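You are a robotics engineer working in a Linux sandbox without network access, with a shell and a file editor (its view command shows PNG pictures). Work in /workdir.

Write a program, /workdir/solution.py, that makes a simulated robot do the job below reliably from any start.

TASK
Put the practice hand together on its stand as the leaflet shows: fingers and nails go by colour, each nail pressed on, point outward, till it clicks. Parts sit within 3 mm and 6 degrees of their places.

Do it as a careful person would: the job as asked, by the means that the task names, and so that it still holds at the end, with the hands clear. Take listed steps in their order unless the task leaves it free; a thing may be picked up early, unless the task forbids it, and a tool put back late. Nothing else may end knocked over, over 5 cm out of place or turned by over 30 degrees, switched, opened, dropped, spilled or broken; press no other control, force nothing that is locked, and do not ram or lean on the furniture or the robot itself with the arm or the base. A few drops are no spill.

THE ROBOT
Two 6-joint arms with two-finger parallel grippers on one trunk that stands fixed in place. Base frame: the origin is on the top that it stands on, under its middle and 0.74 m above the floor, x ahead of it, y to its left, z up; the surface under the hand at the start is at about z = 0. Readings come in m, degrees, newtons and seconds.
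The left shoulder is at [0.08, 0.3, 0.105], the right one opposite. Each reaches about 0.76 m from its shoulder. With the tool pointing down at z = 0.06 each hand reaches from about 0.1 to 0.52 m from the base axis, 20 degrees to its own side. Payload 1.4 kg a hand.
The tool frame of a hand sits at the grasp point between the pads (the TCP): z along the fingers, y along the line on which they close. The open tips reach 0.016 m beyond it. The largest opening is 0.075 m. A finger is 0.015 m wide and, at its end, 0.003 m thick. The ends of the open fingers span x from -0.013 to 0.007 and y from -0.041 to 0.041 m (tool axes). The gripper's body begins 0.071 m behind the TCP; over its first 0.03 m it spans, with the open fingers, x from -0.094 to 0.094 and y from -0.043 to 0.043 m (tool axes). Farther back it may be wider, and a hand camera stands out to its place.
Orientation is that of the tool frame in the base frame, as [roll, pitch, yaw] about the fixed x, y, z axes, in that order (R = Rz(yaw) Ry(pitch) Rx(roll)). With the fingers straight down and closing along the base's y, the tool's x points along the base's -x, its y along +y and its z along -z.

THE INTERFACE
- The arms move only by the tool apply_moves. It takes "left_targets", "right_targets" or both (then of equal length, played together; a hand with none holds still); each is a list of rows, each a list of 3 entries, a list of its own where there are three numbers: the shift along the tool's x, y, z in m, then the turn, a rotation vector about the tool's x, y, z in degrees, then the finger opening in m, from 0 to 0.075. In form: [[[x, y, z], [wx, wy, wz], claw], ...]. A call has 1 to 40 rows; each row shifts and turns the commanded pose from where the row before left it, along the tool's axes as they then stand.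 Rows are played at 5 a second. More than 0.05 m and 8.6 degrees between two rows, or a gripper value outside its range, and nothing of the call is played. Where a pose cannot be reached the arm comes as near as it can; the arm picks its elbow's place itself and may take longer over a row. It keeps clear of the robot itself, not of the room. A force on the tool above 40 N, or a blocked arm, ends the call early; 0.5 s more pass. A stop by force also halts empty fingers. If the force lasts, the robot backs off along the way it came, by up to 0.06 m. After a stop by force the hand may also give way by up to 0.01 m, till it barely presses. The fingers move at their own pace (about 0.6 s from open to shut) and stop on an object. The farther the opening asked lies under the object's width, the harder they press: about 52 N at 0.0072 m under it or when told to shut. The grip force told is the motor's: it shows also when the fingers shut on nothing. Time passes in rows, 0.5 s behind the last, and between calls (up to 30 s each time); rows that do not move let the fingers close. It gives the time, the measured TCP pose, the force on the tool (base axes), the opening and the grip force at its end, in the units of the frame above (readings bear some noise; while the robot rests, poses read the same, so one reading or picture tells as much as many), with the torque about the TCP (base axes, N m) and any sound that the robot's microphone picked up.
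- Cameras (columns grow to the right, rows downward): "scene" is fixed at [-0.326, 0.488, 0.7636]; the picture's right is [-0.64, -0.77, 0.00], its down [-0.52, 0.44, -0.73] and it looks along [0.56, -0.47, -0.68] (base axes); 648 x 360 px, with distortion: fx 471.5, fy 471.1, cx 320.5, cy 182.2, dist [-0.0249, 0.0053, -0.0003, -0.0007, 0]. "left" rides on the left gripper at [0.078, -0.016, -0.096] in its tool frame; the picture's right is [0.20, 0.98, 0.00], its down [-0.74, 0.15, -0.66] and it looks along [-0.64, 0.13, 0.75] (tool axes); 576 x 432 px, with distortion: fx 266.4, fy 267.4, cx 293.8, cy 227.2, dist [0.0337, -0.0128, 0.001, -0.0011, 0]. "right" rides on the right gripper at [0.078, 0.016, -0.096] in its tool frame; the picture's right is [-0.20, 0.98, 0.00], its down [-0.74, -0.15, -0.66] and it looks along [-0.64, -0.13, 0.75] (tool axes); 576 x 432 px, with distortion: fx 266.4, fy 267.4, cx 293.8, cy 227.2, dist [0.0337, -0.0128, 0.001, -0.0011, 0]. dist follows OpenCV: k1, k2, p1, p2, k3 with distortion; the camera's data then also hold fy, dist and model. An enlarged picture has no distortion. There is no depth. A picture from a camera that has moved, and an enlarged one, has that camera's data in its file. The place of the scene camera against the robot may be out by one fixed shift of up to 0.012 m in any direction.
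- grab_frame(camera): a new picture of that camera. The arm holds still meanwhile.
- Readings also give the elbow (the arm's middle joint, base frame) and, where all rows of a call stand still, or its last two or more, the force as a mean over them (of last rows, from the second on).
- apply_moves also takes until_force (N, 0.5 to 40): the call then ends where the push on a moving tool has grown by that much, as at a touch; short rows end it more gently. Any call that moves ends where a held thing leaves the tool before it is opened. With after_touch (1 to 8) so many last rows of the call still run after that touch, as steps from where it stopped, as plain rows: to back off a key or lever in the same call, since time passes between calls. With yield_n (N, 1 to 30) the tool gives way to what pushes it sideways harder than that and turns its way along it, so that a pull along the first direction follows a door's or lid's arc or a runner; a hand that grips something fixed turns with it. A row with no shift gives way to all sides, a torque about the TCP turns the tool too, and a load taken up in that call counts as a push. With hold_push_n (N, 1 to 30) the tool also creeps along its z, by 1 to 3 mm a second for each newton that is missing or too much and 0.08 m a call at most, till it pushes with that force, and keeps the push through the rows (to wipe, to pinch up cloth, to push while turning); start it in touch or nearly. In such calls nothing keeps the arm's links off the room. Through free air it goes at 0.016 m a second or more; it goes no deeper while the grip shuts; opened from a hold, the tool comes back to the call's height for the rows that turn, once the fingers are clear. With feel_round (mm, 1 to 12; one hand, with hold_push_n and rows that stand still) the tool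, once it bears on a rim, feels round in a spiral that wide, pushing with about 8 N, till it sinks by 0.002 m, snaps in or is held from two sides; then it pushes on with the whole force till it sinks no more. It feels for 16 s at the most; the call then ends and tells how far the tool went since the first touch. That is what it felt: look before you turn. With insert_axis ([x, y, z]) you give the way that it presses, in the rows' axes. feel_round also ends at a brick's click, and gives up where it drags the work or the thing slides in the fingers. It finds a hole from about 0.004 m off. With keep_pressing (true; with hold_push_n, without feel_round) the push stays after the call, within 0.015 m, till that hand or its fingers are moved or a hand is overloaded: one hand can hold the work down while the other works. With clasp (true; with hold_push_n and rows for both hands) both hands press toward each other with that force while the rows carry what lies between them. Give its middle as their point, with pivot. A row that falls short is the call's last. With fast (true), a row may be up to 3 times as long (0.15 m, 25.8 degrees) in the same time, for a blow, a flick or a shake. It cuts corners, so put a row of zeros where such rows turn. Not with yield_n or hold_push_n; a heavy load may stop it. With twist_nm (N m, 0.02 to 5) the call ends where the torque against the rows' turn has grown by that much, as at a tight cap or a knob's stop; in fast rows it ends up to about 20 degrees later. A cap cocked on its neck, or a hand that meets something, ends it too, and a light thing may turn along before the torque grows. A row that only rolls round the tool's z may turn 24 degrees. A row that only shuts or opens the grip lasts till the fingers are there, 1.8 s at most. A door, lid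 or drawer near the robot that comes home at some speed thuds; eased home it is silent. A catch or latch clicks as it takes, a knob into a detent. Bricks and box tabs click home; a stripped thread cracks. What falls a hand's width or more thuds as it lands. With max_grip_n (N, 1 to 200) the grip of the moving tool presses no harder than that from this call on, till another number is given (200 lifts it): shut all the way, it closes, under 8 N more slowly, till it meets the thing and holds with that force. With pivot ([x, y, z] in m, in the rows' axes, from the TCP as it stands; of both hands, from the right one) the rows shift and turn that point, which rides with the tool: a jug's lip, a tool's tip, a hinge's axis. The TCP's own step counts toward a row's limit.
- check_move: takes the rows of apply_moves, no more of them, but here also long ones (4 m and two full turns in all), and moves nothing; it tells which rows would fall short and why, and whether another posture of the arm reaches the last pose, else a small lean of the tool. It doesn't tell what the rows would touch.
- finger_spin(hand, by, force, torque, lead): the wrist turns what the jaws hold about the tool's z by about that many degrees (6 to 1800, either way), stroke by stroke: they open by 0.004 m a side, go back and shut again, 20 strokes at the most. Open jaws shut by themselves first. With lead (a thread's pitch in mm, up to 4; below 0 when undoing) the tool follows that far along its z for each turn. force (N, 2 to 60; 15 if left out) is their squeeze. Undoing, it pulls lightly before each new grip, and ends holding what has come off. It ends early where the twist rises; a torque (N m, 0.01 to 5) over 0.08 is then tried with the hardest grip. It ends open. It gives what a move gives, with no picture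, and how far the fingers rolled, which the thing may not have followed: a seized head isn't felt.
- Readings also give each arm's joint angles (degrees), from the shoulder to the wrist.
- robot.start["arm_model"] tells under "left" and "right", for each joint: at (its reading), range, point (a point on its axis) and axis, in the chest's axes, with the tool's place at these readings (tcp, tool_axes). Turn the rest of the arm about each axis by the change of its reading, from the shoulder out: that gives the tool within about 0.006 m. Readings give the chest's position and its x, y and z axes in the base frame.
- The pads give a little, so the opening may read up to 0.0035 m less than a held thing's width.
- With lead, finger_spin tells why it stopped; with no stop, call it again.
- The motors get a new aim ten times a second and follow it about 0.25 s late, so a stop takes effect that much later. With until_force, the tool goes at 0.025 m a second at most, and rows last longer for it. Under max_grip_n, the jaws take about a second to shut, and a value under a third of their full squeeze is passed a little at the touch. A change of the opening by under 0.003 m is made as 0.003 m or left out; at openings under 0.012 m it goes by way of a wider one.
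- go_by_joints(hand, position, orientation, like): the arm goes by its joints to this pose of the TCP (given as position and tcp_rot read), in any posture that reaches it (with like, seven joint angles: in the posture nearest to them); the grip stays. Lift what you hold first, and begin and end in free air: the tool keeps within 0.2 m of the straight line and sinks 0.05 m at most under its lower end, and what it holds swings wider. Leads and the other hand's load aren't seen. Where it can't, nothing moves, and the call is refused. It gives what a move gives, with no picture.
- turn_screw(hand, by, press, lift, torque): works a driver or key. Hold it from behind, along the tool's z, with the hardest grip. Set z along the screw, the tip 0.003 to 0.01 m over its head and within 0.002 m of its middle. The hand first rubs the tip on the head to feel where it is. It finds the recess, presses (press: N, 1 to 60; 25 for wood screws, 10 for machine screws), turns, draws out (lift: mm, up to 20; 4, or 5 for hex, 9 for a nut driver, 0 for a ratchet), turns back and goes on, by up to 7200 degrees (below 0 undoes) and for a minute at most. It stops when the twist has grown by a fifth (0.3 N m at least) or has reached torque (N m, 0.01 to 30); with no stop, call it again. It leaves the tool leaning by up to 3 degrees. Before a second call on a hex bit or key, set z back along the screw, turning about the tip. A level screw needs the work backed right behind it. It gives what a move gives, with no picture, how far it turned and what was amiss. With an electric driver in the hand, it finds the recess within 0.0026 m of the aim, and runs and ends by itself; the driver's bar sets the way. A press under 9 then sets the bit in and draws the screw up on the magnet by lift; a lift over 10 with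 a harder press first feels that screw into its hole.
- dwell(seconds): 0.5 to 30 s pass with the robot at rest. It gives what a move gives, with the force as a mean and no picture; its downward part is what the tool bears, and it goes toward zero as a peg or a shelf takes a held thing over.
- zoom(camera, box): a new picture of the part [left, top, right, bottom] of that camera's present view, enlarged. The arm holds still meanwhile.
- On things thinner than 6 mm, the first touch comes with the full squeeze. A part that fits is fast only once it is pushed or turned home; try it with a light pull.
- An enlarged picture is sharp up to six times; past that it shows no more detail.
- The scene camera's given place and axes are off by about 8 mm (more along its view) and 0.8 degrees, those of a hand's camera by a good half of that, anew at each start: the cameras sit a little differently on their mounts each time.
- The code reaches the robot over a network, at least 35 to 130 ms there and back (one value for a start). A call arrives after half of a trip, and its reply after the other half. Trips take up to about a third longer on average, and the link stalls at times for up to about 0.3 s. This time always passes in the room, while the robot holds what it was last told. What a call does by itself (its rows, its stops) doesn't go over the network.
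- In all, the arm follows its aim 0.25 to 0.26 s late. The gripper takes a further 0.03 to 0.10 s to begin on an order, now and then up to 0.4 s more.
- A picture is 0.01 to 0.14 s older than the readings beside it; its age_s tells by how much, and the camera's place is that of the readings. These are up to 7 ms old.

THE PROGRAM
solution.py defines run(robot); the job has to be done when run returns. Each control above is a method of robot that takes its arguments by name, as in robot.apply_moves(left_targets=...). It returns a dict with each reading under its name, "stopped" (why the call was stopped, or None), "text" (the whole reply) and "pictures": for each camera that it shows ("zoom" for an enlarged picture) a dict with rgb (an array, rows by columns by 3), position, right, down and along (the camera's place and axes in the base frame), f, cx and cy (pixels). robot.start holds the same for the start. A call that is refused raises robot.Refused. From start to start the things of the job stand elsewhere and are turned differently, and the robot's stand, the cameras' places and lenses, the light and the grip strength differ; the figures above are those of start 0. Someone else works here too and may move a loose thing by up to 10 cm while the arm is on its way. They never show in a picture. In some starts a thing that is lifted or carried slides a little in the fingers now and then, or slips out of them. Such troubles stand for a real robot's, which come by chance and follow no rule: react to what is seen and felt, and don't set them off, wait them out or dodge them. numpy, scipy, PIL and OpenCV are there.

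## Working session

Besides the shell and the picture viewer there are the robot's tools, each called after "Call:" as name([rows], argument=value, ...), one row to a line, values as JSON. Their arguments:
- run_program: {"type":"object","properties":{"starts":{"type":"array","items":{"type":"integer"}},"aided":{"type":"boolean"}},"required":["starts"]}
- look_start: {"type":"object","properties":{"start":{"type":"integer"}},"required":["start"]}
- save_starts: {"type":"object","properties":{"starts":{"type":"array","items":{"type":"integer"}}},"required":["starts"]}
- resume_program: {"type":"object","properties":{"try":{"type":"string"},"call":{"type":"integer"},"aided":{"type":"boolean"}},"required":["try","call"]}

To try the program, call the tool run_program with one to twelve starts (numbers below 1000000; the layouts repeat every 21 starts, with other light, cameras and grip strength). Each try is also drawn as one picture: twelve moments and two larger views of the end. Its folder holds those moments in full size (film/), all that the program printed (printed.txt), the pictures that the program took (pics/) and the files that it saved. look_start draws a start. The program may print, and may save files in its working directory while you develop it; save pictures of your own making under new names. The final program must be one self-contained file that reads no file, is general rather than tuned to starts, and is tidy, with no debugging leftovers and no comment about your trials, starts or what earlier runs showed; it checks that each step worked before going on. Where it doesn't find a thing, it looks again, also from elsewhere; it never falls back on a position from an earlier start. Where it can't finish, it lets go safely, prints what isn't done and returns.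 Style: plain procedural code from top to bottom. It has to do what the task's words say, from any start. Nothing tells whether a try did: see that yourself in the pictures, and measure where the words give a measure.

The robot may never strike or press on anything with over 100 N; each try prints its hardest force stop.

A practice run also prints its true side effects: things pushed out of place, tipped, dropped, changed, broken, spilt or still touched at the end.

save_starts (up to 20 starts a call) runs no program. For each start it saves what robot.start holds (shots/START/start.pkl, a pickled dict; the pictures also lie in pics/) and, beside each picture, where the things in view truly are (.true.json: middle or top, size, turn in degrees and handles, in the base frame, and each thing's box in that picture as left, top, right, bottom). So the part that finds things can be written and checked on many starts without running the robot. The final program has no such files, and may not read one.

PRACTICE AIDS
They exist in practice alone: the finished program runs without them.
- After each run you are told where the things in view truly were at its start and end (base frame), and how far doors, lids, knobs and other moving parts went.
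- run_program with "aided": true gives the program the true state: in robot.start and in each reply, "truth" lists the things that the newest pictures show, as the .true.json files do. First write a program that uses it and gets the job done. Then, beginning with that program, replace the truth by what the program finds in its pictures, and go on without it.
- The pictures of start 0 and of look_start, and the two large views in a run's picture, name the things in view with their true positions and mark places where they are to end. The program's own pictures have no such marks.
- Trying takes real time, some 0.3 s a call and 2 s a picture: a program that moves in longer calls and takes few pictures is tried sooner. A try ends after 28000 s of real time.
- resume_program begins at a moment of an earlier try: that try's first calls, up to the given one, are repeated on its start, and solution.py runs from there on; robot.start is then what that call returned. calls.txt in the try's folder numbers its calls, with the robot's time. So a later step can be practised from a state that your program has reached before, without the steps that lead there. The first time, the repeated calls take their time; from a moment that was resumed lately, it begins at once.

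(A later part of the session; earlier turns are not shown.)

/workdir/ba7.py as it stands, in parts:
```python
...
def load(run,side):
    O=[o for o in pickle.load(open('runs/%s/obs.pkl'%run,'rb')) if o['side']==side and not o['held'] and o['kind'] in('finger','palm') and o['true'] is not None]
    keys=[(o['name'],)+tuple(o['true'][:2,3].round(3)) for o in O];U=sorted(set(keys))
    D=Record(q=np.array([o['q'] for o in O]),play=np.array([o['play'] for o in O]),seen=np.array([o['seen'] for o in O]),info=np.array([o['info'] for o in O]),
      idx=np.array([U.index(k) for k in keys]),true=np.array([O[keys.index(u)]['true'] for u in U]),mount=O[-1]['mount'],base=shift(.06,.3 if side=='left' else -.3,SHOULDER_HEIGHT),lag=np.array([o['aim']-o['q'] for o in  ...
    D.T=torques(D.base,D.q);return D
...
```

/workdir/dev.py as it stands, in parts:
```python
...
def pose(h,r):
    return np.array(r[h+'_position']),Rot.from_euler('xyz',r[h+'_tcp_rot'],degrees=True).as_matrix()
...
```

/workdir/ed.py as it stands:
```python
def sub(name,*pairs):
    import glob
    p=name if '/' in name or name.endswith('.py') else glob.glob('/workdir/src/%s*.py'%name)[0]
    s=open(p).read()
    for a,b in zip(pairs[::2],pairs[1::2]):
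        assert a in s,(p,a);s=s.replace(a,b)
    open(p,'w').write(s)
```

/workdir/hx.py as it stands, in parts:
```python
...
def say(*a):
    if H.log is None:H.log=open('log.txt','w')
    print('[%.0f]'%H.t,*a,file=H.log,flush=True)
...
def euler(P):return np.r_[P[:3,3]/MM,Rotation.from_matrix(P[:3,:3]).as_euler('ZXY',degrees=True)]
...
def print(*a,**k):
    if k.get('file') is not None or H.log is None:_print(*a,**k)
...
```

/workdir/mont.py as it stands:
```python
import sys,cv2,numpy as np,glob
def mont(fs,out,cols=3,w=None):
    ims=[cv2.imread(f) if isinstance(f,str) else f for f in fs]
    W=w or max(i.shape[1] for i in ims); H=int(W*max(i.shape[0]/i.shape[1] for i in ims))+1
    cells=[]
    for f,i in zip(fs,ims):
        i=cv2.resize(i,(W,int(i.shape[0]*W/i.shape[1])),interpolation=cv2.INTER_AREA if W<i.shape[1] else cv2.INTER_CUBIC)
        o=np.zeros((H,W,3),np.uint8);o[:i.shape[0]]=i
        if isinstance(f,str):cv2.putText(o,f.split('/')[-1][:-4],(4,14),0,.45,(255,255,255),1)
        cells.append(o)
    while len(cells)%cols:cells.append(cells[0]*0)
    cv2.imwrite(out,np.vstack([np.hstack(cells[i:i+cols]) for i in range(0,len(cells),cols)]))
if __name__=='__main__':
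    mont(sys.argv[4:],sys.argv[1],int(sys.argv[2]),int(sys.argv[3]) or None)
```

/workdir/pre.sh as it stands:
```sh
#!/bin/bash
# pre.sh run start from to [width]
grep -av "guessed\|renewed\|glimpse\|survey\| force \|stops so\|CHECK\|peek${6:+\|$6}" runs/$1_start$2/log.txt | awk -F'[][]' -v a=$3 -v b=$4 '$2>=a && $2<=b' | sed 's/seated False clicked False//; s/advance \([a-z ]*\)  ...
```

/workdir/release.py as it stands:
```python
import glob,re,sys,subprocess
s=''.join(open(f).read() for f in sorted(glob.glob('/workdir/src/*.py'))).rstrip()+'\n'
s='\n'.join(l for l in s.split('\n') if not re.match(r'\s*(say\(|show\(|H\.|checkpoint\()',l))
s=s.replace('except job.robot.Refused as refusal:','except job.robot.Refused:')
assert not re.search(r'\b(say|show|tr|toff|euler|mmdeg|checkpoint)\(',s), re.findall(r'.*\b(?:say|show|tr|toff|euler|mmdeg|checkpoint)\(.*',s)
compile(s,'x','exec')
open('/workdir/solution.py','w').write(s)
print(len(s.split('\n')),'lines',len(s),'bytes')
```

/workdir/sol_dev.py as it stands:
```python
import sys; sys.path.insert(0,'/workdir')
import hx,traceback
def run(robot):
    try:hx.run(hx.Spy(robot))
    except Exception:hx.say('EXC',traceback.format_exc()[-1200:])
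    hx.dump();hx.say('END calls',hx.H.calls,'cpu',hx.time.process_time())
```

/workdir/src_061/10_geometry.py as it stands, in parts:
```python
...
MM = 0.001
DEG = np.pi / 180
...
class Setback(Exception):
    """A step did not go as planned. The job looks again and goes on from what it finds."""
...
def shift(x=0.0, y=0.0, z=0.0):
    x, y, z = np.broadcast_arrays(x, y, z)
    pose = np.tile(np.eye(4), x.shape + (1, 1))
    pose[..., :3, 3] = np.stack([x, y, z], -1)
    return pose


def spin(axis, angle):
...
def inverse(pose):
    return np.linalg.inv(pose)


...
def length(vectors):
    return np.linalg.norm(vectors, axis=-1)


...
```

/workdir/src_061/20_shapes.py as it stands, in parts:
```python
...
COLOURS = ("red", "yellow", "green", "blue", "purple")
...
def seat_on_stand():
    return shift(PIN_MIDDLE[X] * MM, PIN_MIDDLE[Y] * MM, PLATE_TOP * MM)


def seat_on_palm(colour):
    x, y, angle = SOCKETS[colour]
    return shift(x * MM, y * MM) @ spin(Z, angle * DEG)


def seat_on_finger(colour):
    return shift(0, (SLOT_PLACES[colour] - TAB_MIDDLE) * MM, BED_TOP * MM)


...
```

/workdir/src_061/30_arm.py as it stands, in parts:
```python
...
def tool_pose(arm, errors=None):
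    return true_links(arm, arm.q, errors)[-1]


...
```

```bash
cd /workdir; cat > ends.py <<'E'
"offsets of true end poses from the seats: rows of x y z yaw for stand, palm, 5 fingers, 5 nails"
import sys,numpy as np,pickle,json,glob
import hx
from hx import *
tj=json.load(open(sorted(glob.glob('/workdir/shots/0/pics/*scene*.true.json')+glob.glob('/workdir/shots/0/*scene*.true.json'))[0]))
tj=tj if isinstance(tj,list) else tj.get('things',tj)
SIZE={o['name']:o['size'] for o in tj}
FL={c:SIZE.get(c+(' ball thumb' if c=='red' else ' ball finger')) for c in COLOURS}
def P(r):return shift(*r[:3]/1000)@spin(Z,r[3]*DEG)
for line in open(sys.argv[1]).read().strip().split('\n'):
    name,rest=line.split(':');R=np.array([[float(x) for x in p.split()] if p.strip()!='-' else [np.nan]*4 for p in rest.split(',')])
    stand=P(R[0]);palm=P(R[1])@shift(.0072,.0029);out=[];worst=[0,0]
    def off(seat,pose,mid):
        d=(inverse(seat@shift(*mid))@pose@shift(*mid));v=(np.hypot(*d[:2,3])*1000,np.degrees(np.arctan2(d[1,0],d[0,0])))
        if np.isfinite(v[0]):worst[0]=max(worst[0],v[0]);worst[1]=max(worst[1],abs(v[1]))
        return '%.1f/%+.0f'%v
    out.append('P '+off(stand@seat_on_stand(),palm,(0,0,0))+' F')
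    F=[]
    for k,c in enumerate(COLOURS):
        h=FL[c][1]/2-.0064;f=P(R[2+k])@shift(0,-h);F.append(f);out.append(off(palm@seat_on_palm(c),f,(0,h,0)))
    out.append('N')
    for k,c in enumerate(COLOURS):out.append(off(F[k]@seat_on_finger(c),P(R[7+k]),(0,0,0)))
    print(name,' '.join(out),'| worst %.1f mm %.0f deg'%tuple(worst),'z',np.nanmin(R[7:,2]),np.nanmax(R[7:,2]))
E
cat > e061.txt <<'E'
525: 295 168 15 -93,252 168 23 -93,275 228 20 -30,345 201 20 -71,356 169 20 -89,348 136 20 -105,323 110 20 -126,287 249 23 -30,377 212 22 -72,395 170 22 -89,381 127 23 -105,345 94 22 -124
526: 506 -66 15 10,514 -108 23 10,451 -99 20 73,461 -25 20 33,491 -6 20 14,524 -8 20 -2,556 -25 20 -22,427 -92 22 72,442 4 23 30,482 32 22 15,525 28 23 -3,566 0 23 -21
527: 508 -81 15 -3,507 -124 23 -2,447 -102 20 60,473 -32 20 20,506 -20 20 2,538 -29 20 -15,565 -52 20 -36,426 -90 22 59,461 0 22 18,505 19 22 0,547 5 23 -16,581 -30 23 -36
528: 340 -91 15 91,382 -90 23 91,363 -151 20 154,291 -128 20 111,278 -97 20 95,286 -63 20 78,307 -35 20 57,352 -173 23 152,259 -140 23 111,239 -101 23 96,251 -56 22 76,284 -20 23 57
529: 511 14 15 4,515 -28 23 5,453 -13 20 68,470 59 20 28,502 75 20 8,535 71 20 -9,563 51 20 -27,430 -4 23 67,454 90 23 28,496 114 23 8,541 105 22 -9,575 75 22 -29
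530: 291 148 15 -94,249 150 23 -95,274 209 20 -33,343 181 20 -70,354 148 20 -88,344 115 20 -106,319 90 20 -125,287 230 23 -32,375 192 22 -70,393 150 22 -88,378 105 23 -105,342 75 23 -123
531: 498 -61 15 1,499 -104 23 2,437 -86 20 64,458 -14 20 25,490 0 20 5,522 -5 20 -10,551 -28 20 -31,416 -75 23 62,444 16 22 25,486 39 22 5,528 29 22 -9,565 -5 22 -32
532: 479 -54 15 0,480 -97 23 2,419 -78 20 64,440 -7 20 24,472 7 20 6,506 0 20 -12,533 -22 20 -32,397 -68 22 64,427 24 22 23,468 45 22 7,513 35 22 -14,547 1 23 -34
533: 348 148 15 83,391 143 23 82,363 86 20 144,296 118 20 105,287 152 20 87,299 183 20 69,325 208 20 50,349 66 23 145,263 109 23 105,248 154 22 87,266 196 22 67,304 225 23 51
534: 376 197 15 40,404 164 23 40,344 141 20 101,317 210 20 60,332 240 20 44,361 256 20 30,398 257 20 8,320 136 22 102,-,-,343 287 23 29,394 284 22 10
535: 372 131 15 -84,330 126 23 -84,343 188 20 -21,417 172 20 -62,433 141 20 -81,429 108 20 -98,410 79 20 -116,352 211 23 -22,448 188 23 -61,471 147 22 -82,464 103 23 -96,434 67 23 -117
536: 342 127 15 96,384 132 23 96,371 70 20 159,297 85 20 118,281 116 20 101,285 150 20 82,304 179 20 64,362 47 22 160,267 69 22 120,243 108 23 100,249 155 22 84,279 190 23 66
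E
ls shots/0 shots/0/pics | head -20; python3 ends.py e061.txt
```

```text
shots/0:
pics
start.pkl

shots/0/pics:
000_left.json
000_left.png
000_left.true.json
000_right.json
000_right.png
000_right.true.json
000_scene.json
000_scene.png
000_scene.true.json
525 P 1.0/-0 F 1.0/+1 0.2/-0 1.4/-0 1.5/+1 1.3/-1 N 0.2/-0 0.7/-1 0.4/-0 1.5/-0 0.2/+2 | worst 1.5 mm 2 deg z 22.0 23.0
526 P 0.7/+0 F 0.4/+1 0.1/+1 0.5/-1 1.0/+1 0.3/-0 N 0.7/-1 0.2/-3 0.5/+1 0.4/-1 0.5/+1 | worst 1.0 mm 3 deg z 22.0 23.0
527 P 0.1/+1 F 0.6/-0 0.7/-0 0.4/-1 0.9/-0 0.2/-2 N 0.2/-1 0.5/-2 0.4/-2 0.5/-1 0.2/-0 | worst 0.9 mm 2 deg z 22.0 23.0
528 P 1.4/-0 F 0.7/+1 1.6/-2 0.2/-0 1.3/-0 0.8/-2 N 0.3/-2 0.4/+0 0.6/+1 0.4/-2 0.1/-0 | worst 1.6 mm 2 deg z 22.0 23.0
529 P 0.9/+1 F 0.8/+1 0.7/+1 1.1/-2 0.4/-1 0.9/+0 N 0.4/-1 0.6/-0 0.6/+0 1.3/-0 0.6/-2 | worst 1.3 mm 2 deg z 22.0 23.0
530 P 0.8/-1 F 0.8/-0 1.2/+3 2.3/+3 1.9/+2 2.0/+2 N 0.6/+1 0.9/-0 0.7/+0 0.3/+1 0.9/+2 | worst 2.3 mm 3 deg z 22.0 23.0
531 P 1.1/+1 F 1.3/-0 0.4/+1 0.4/-2 2.3/+1 0.9/-1 N 1.0/-2 1.4/+0 0.6/+0 1.1/+1 0.5/-1 | worst 2.3 mm 2 deg z 22.0 23.0
532 P 0.4/+2 F 1.5/-0 1.1/-0 0.7/-1 1.3/-1 1.1/-2 N 0.7/-0 1.2/-1 1.0/+1 0.4/-2 0.6/-2 | worst 1.5 mm 2 deg z 22.0 23.0
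533 P 1.1/-1 F 0.3/-0 0.4/+1 0.6/+0 1.4/-0 0.4/-0 N 0.4/+1 0.3/+0 0.2/-0 0.4/-2 0.6/+1 | worst 1.4 mm 2 deg z 22.0 23.0
534 P 1.1/-0 F 1.5/-1 0.8/-2 1.4/-0 2.5/+3 1.0/-0 N 0.3/+1 nan/+nan nan/+nan 0.2/-1 0.2/+2 | worst 2.5 mm 3 deg z 22.0 23.0
535 P 0.9/+0 F 0.2/+1 1.2/-0 0.9/-1 0.2/-1 0.6/-0 N 0.3/-1 0.6/+1 0.7/-1 0.3/+2 0.6/-1 | worst 1.2 mm 2 deg z 22.0 23.0
536 P 0.9/+0 F 0.2/+1 0.5/-0 0.2/+0 0.2/-1 0.6/-0 N 0.3/+1 0.5/+2 0.7/-1 0.7/+2 1.1/+2 | worst 1.1 mm 2 deg z 22.0 23.0
```

```bash
cd /workdir; uniq -c -f 4 runs/061_start531/printed.txt | cut -c1-110; awk '$2>=1480 && $2<=1600' runs/061_start531/calls.txt | awk '{printf "%s:%s:%s ", $1,$2,substr($4,1,2)}' | cut -c1-1500
```

```text
      1 Setback after 194 s: the palm is not where it was.
      2 Setback after 648 s: something is in the way of the right hand.
      1 Setback after 1502 s: the blue nail slipped out of the jaws.
     32 Setback after 1659 s: the right arm stopped short.
      1 Setback after 2082 s: the purple nail slipped out of the jaws.
      3 Setback after 2279 s: the right arm stopped short.
      1 Setback after 2307 s: the right arm was held up.
     23 Setback after 2318 s: the right arm stopped short.
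      1 Setback after 2753 s: something is in the way of the left hand.
      1 Setback after 2801 s: something is in the way of the right hand.
      1 The hand is together.
1069:1480.7:ap 1070:1480.8:zo 1071:1488.3:ap 1072:1488.4:zo 1073:1489.5:ap 1074:1489.6:zo 1075:1491.1:ap 1076:1491.9:ap 1077:1494.0:ap 1078:1495.2:ap 1079:1495.3:zo 1080:1495.5:zo 1081:1502.4:ap 1082:1503.4:ap 1083:1504.8:ap 1084:1505.8:go 1085:1508.8:ap 1086:1508.9:zo 1087:1514.1:ap 1088:1514.2:zo 1089:1520.0:ap 1090:1520.1:zo 1091:1520.3:zo 1092:1520.4:zo 1093:1520.5:zo 1094:1525.0:ap 1095:1525.1:zo 1096:1532.0:ap 1097:1533.5:ap 1098:1533.6:zo 1099:1549.2:ap 1100:1549.3:zo 1101:1550.4:ap 1102:1550.5:zo 1103:1552.2:ap 1104:1553.0:ap 1105:1553.8:ap 1106:1555.8:ap 1107:1557.0:ap 1108:1557.1:zo 1109:1560.5:ap 1110:1560.7:zo 1111:1561.5:ap 1112:1562.6:ap 1113:1564.1:ap 1114:1565.1:ap 1115:1566.2:ap 1116:1567.2:ap 1117:1568.4:ap 1118:1569.4:ap 1119:1569.5:zo 1120:1572.5:ap 1121:1572.6:zo 1122:1577.8:ap 1123:1577.9:zo 1124:1594.4:ap 1125:1594.5:zo 1126:1595.6:ap 1127:1595.7:zo 1128:1597.2:ap 1129:1598.0:ap 1130:1598.9:ap 1131:1599.7:ap 
```

View /workdir/runs/061_start531/film.png

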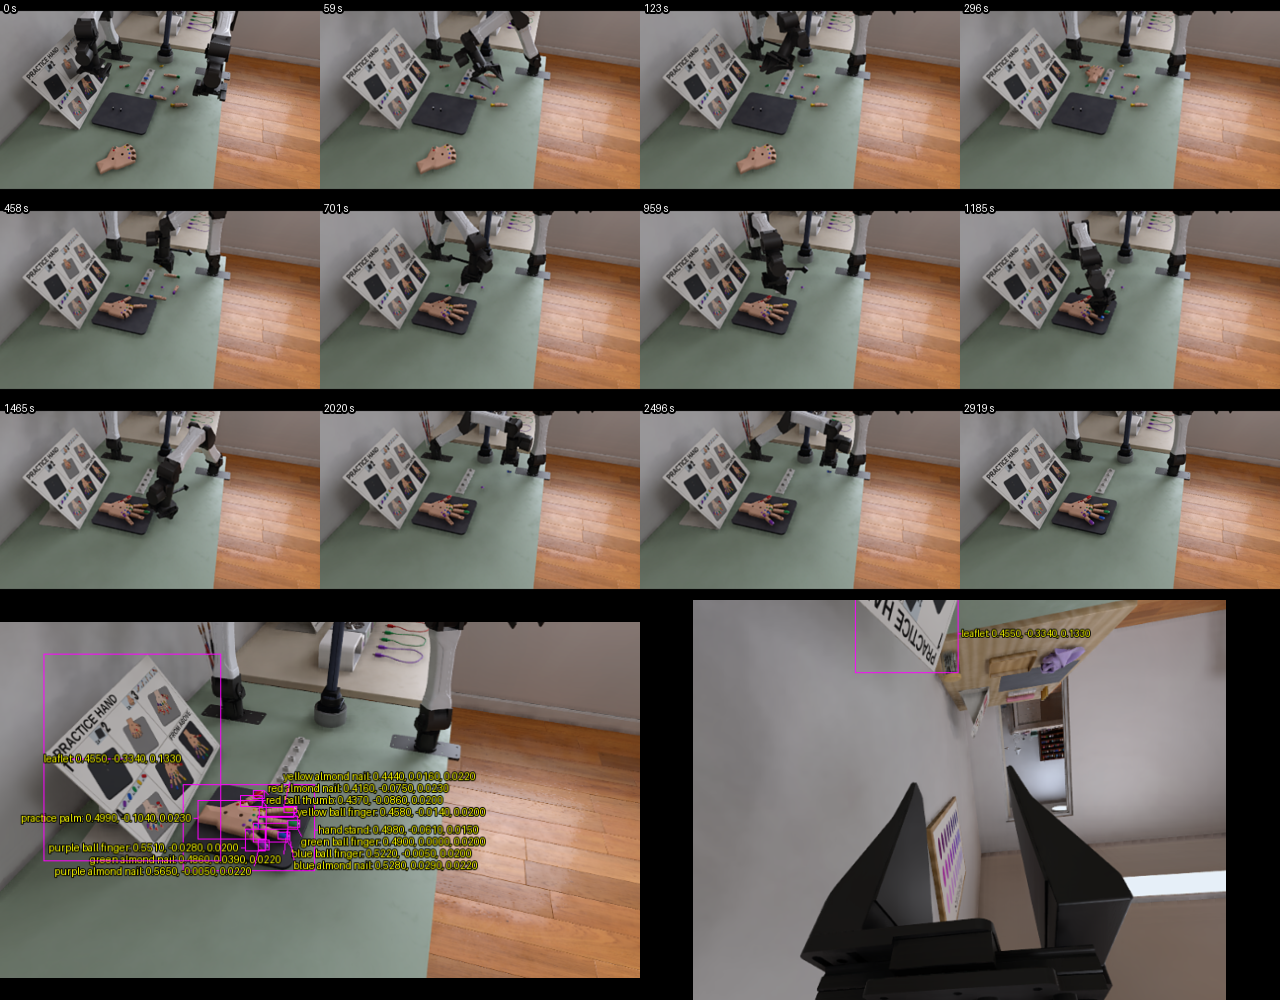

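```bash
cd /workdir; awk '$2>=1600 && $2<=1700' runs/061_start531/calls.txt | awk '{printf "%s:%s:%s ", $1,$2,substr($4,1,2)}' | cut -c1-1500; echo; ls runs/061_start531/pics | wc -l; ls runs/061_start531/pics | sort -n | awk -F_ '$1>=1130 && $1<=1200' | grep png | tr '\n' ' '; cat runs/061_start531/pics/$(ls runs/061_start531/pics | sort -n | grep json | tail -1)
```

```text
1132:1600.5:ap 1133:1601.4:ap 1134:1602.2:ap 1135:1603.1:ap 1136:1603.9:ap 1137:1605.9:ap 1138:1607.1:ap 1139:1607.2:zo 1140:1607.4:zo 1141:1609.5:ap 1142:1609.7:zo 1143:1610.7:ap 1144:1611.6:ap 1145:1613.0:ap 1146:1614.0:ap 1147:1615.0:ap 1148:1616.1:ap 1149:1617.3:ap 1150:1618.8:ap 1151:1618.9:zo 1152:1624.7:ap 1153:1625.6:go 1154:1632.2:ap 1155:1633.3:ap 1156:1633.4:zo 1157:1641.5:ap 1158:1644.1:ap 1159:1644.2:zo 1160:1658.7:ap 1161:1659.5:go 1162:1661.0:ap 1163:1669.8:ap 1164:1670.6:go 1165:1672.2:ap 1166:1682.3:ap 1167:1683.1:go 1168:1684.8:ap 1169:1695.2:ap 1170:1696.1:go 1171:1697.7:ap 

816
1130_zoom.png 1132_zoom.png 1137_zoom.png 1138_zoom.png 1144_zoom.png 1146_zoom.png 1148_zoom.png 1149_zoom.png 1150_zoom.png 1151_zoom.png 1153_zoom.png 1156_zoom.png 1159_zoom.png 1161_zoom.png 1167_zoom.png 1169_zoom.png 1178_zoom.png 1180_zoom.png 1182_zoom.png 1184_zoom.png 1186_zoom.png 1198_zoom.png 1199_zoom.png {"position": [0.3283, -0.0268, 0.1947], "right": [0.2916, 0.9565, 0.0092], "down": [0.5059, -0.1623, 0.8472], "along": [0.8118, -0.2424, -0.5313], "f": 732.1, "cx": 353.3, "cy": 566.9, "age_s": 0.054}
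```

```bash
cd /workdir; cat > solution.py <<'E'
def run(robot):
    print(robot.start["text"])
E
python3 mont.py v/a.png 2 640 runs/061_start531/film/09_* runs/061_start531/film/10_*
```

```text
(no output)
```

Call:
resume_program(try="061_start531", call=1166)

```text
start 531: the program ran to its end; ended at 1682 s after 0 calls; force stops 0; side effects: none; picture: runs/062_start531/film.png
truly, at the start (base frame, m): hand stand middle [0.498, -0.061, 0.015], turned 1.0 degrees; practice palm middle [0.736, -0.002, 0.011], turned 46.0 degrees; red ball thumb middle [0.15, -0.21, 0.008], turned 40.0 degrees; yellow ball finger middle [0.384, 0.168, 0.008], turned 20.0 degrees; green ball finger middle [0.164, 0.081, 0.008], turned -179.0 degrees; blue ball finger middle [0.36, 0.056, 0.008], turned 3.0 degrees; purple ball finger middle [0.276, 0.128, 0.008], turned 83.0 degrees; red almond nail middle [0.291, -0.043, 0.02], turned 0.0 degrees; yellow almond nail middle [0.086, 0.0, 0.006], turned 163.0 degrees; green almond nail middle [0.316, -0.125, 0.006], turned -169.0 degrees; blue almond nail middle [0.245, -0.043, 0.02], turned 0.0 degrees; purple almond nail middle [0.277, 0.057, 0.006], turned 119.0 degrees; leaflet middle [0.455, -0.334, 0.133], turned -173.0 degrees; tip holder middle [0.245, -0.047, 0.01], turned 0.0 degrees
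truly, at the end (base frame, m): hand stand middle [0.497, -0.061, 0.015], turned 1.0 degrees; practice palm middle [0.499, -0.104, 0.023], turned 2.0 degrees; red ball thumb middle [0.437, -0.086, 0.02], turned 64.0 degrees; yellow ball finger middle [0.46, -0.014, 0.02], turned 20.0 degrees; green ball finger middle [0.49, 0.0, 0.02], turned 5.0 degrees; blue ball finger middle [0.52, -0.006, 0.02], turned -6.0 degrees; purple ball finger middle [0.551, -0.028, 0.02], turned -32.0 degrees; red almond nail middle [0.416, -0.075, 0.023], turned 62.0 degrees; yellow almond nail middle [0.448, 0.018, 0.022], turned 20.0 degrees; green almond nail middle [0.486, 0.039, 0.022], turned 5.0 degrees; blue almond nail middle [0.091, 0.167, 0.006], turned -2.0 degrees; purple almond nail middle [0.277, 0.057, 0.006], turned 119.0 degrees; tip holder middle [0.244, -0.047, 0.01], turned 0.0 degrees
t: 1682.3
left_position: [0.3091, 0.4163, 0.4482]
left_tcp_rot: [179.9, 63.4, -155.1]
left_wrist_force: [-0.2, -0.2, -0.7]
left_wrist_torque: [0.0, -0.04, -0.02]
left_opening: 0.0499
left_finger_force: 0.1
left_joint angles: [-25.1, -9.5, 0.0, 47.6, 78.6, 90.0, -0.1]
left_elbow: [0.0378, 0.29, 0.3652]
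right_position: [0.0938, 0.1722, 0.0774]
right_tcp_rot: [177.5, -7.5, 176.9]
right_wrist_force: [0.9, 0.5, 0.4]
right_wrist_torque: [-0.02, -0.01, 0.0]
right_opening: 0.0395
right_finger_force: 0.0
right_joint angles: [77.9, 49.3, 0.0, 46.9, 82.5, 82.2, 81.3]
right_elbow: [0.106, -0.0849, 0.2771]
right hand out of reach, approached as far as the arm can: row 9 (row 9: the arm would meet the robot's body; short by 0.003 m and 0.0 degrees)
right joints allow a turn about the tool's z of: [30.0, -20.0]
chest position: [0.0, -0.0, 0.1049]
chest axes: [[1.0, 0.0, 0.0], [0.0, 1.0, 0.0], [0.0, 0.0, 1.0]]
```

View /workdir/v/a.png

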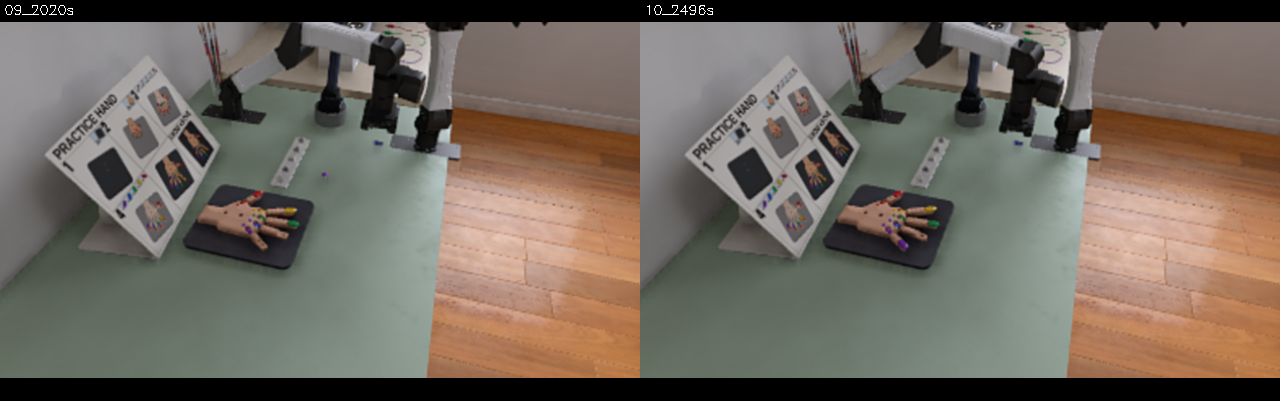

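```bash
cd /workdir; grep -a "would meet" runs/0[345]*/log.txt runs/060*/log.txt | sed 's/runs.//; s/.log.txt:/ /; s/TEXT//; s/hand out of reach, approached as far as the arm can//' | cut -c1-150 | awk '{k=$1; c[k]++; if(c[k]<=2) print}' | tail -20; echo; grep -ac "in the way" runs/057*/log.txt runs/059*/log.txt runs/060*/log.txt | sed 's/runs.//; s/.log.txt//' | tr '\n' ' '
```

```text
030_start19 [520]  right : row 1 (row 1: the arm would meet the robot's body; short by 0.013 m and 2.0 degrees)
030_start20 [112]  right : row 19 (row 19: the arm would meet the other arm; short by 0.005 m and 3.0 degrees)
030_start20 [114]  right : row 2 (row 2: the arm would meet the other arm; short by 0.012 m and 2.0 degrees)
031_start1 [310]  left : row 1 (row 1: the arm would meet the robot's body; short by 0.007 m and 2.0 degrees)
031_start1 [381]  left : row 13 (row 13: the arm would meet the robot's body; short by 0.006 m and 2.0 degrees)
031_start20 [752]  right : row 17 (row 17: the arm would meet the robot's body; short by 0.009 m and 5.0 degrees)
043_start464 [721]  left : row 16 (row 16: the arm would meet the robot's body; short by 0.011 m and 2.0 degrees)
043_start464 [726]  left : row 2 (row 2: the arm would meet the robot's body; short by 0.004 m and 0.0 degrees)
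043_start471 [406]  left : row 17 (row 17: the arm would meet the robot's body; short by 0.004 m and 4.0 degrees)
043_start471 [409]  left : row 1 (row 1: the arm would meet the robot's body; short by 0.005 m and 2.0 degrees)
049_start474 [208]  right : row 27 (row 27: the arm would meet the robot's body; short by 0.008 m and 3.0 degrees)
049_start492 [571]  left : row 22 (row 22: the arm would meet the robot's body; short by 0.024 m and 4.0 degrees)
049_start492 [573]  left : row 1 (row 1: the arm would meet the robot's body; short by 0.004 m and 1.0 degrees)
053_start492 [498]  left : row 1 (row 1: the arm would meet the robot's body; short by 0.007 m and 1.0 degrees)
057_start1041 [300]  right : row 26 (row 26: the arm would meet the robot's body; short by 0.008 m and 3.0 degrees)

057_start1030:2 057_start1031:1 057_start1033:7 057_start1034:0 057_start1035:9 057_start1036:3 057_start1038:0 057_start1040:0 057_start1041:0 057_start1042:4 057_start1043:1 057_start1049:0 059_start1036:0 059_start1043:0 059_start1048:0 060_start1057:2 060_start1069:0 
```

```bash
cd /workdir; python3 - <<'E'
from ed import sub
sub('80','''    for failure in arm.failures:
        costs += np.exp(-(length(flat[:, :3, 3] - failure[:3, 3]) / 0.03) ** 2 - ((flat - failure)[:, :3, :3] ** 2).sum((1, 2)) / 0.2)
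    return''','''    setbacks = sum(np.exp(-(length(flat[:, :3, 3] - failure[:3, 3]) / 0.03) ** 2 - ((flat - failure)[:, :3, :3] ** 2).sum((1, 2)) / 0.2)
                   for failure in arm.failures)
    costs += setbacks * np.maximum(setbacks, 1)
    return''',
'''    places = places[np.min([length(places - arm.foot) for arm in job.arms], 0) < 0.55]
''','''    reach = np.min([length(places - arm.foot) for arm in job.arms], 0)
    places = places[(reach > 0.18) & (reach < 0.55)]
''')
sub('60','''            arm.lead = lead
            raise Setback(f"something is in the way''','''            arm.lead = lead
            say('INWAY', miss * 1000, 'at', euler(tool_pose(arm)), 'q', arm.q / DEG, 'aim', (arm.aim - arm.q) / DEG)
            raise Setback(f"something is in the way''',
'''        shares = (slopes * (0.005''','''        say(' home', attempt, miss * 1000, (arm.aim - arm.q) / DEG) if length(miss) > 3 * MM else None
        shares = (slopes * (0.005''')
E
python3 release.py; cp solution.py release_5.py; cp sol_dev.py solution.py; cat pre.sh | head -3 | tail -1 | cut -c1-100
```

```text
2683 lines 133276 bytes
grep -av "guessed\|renewed\|glimpse\|survey\| force \|stops so\|CHECK\|peek${6:+\|$6}" runs/$1_start
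```

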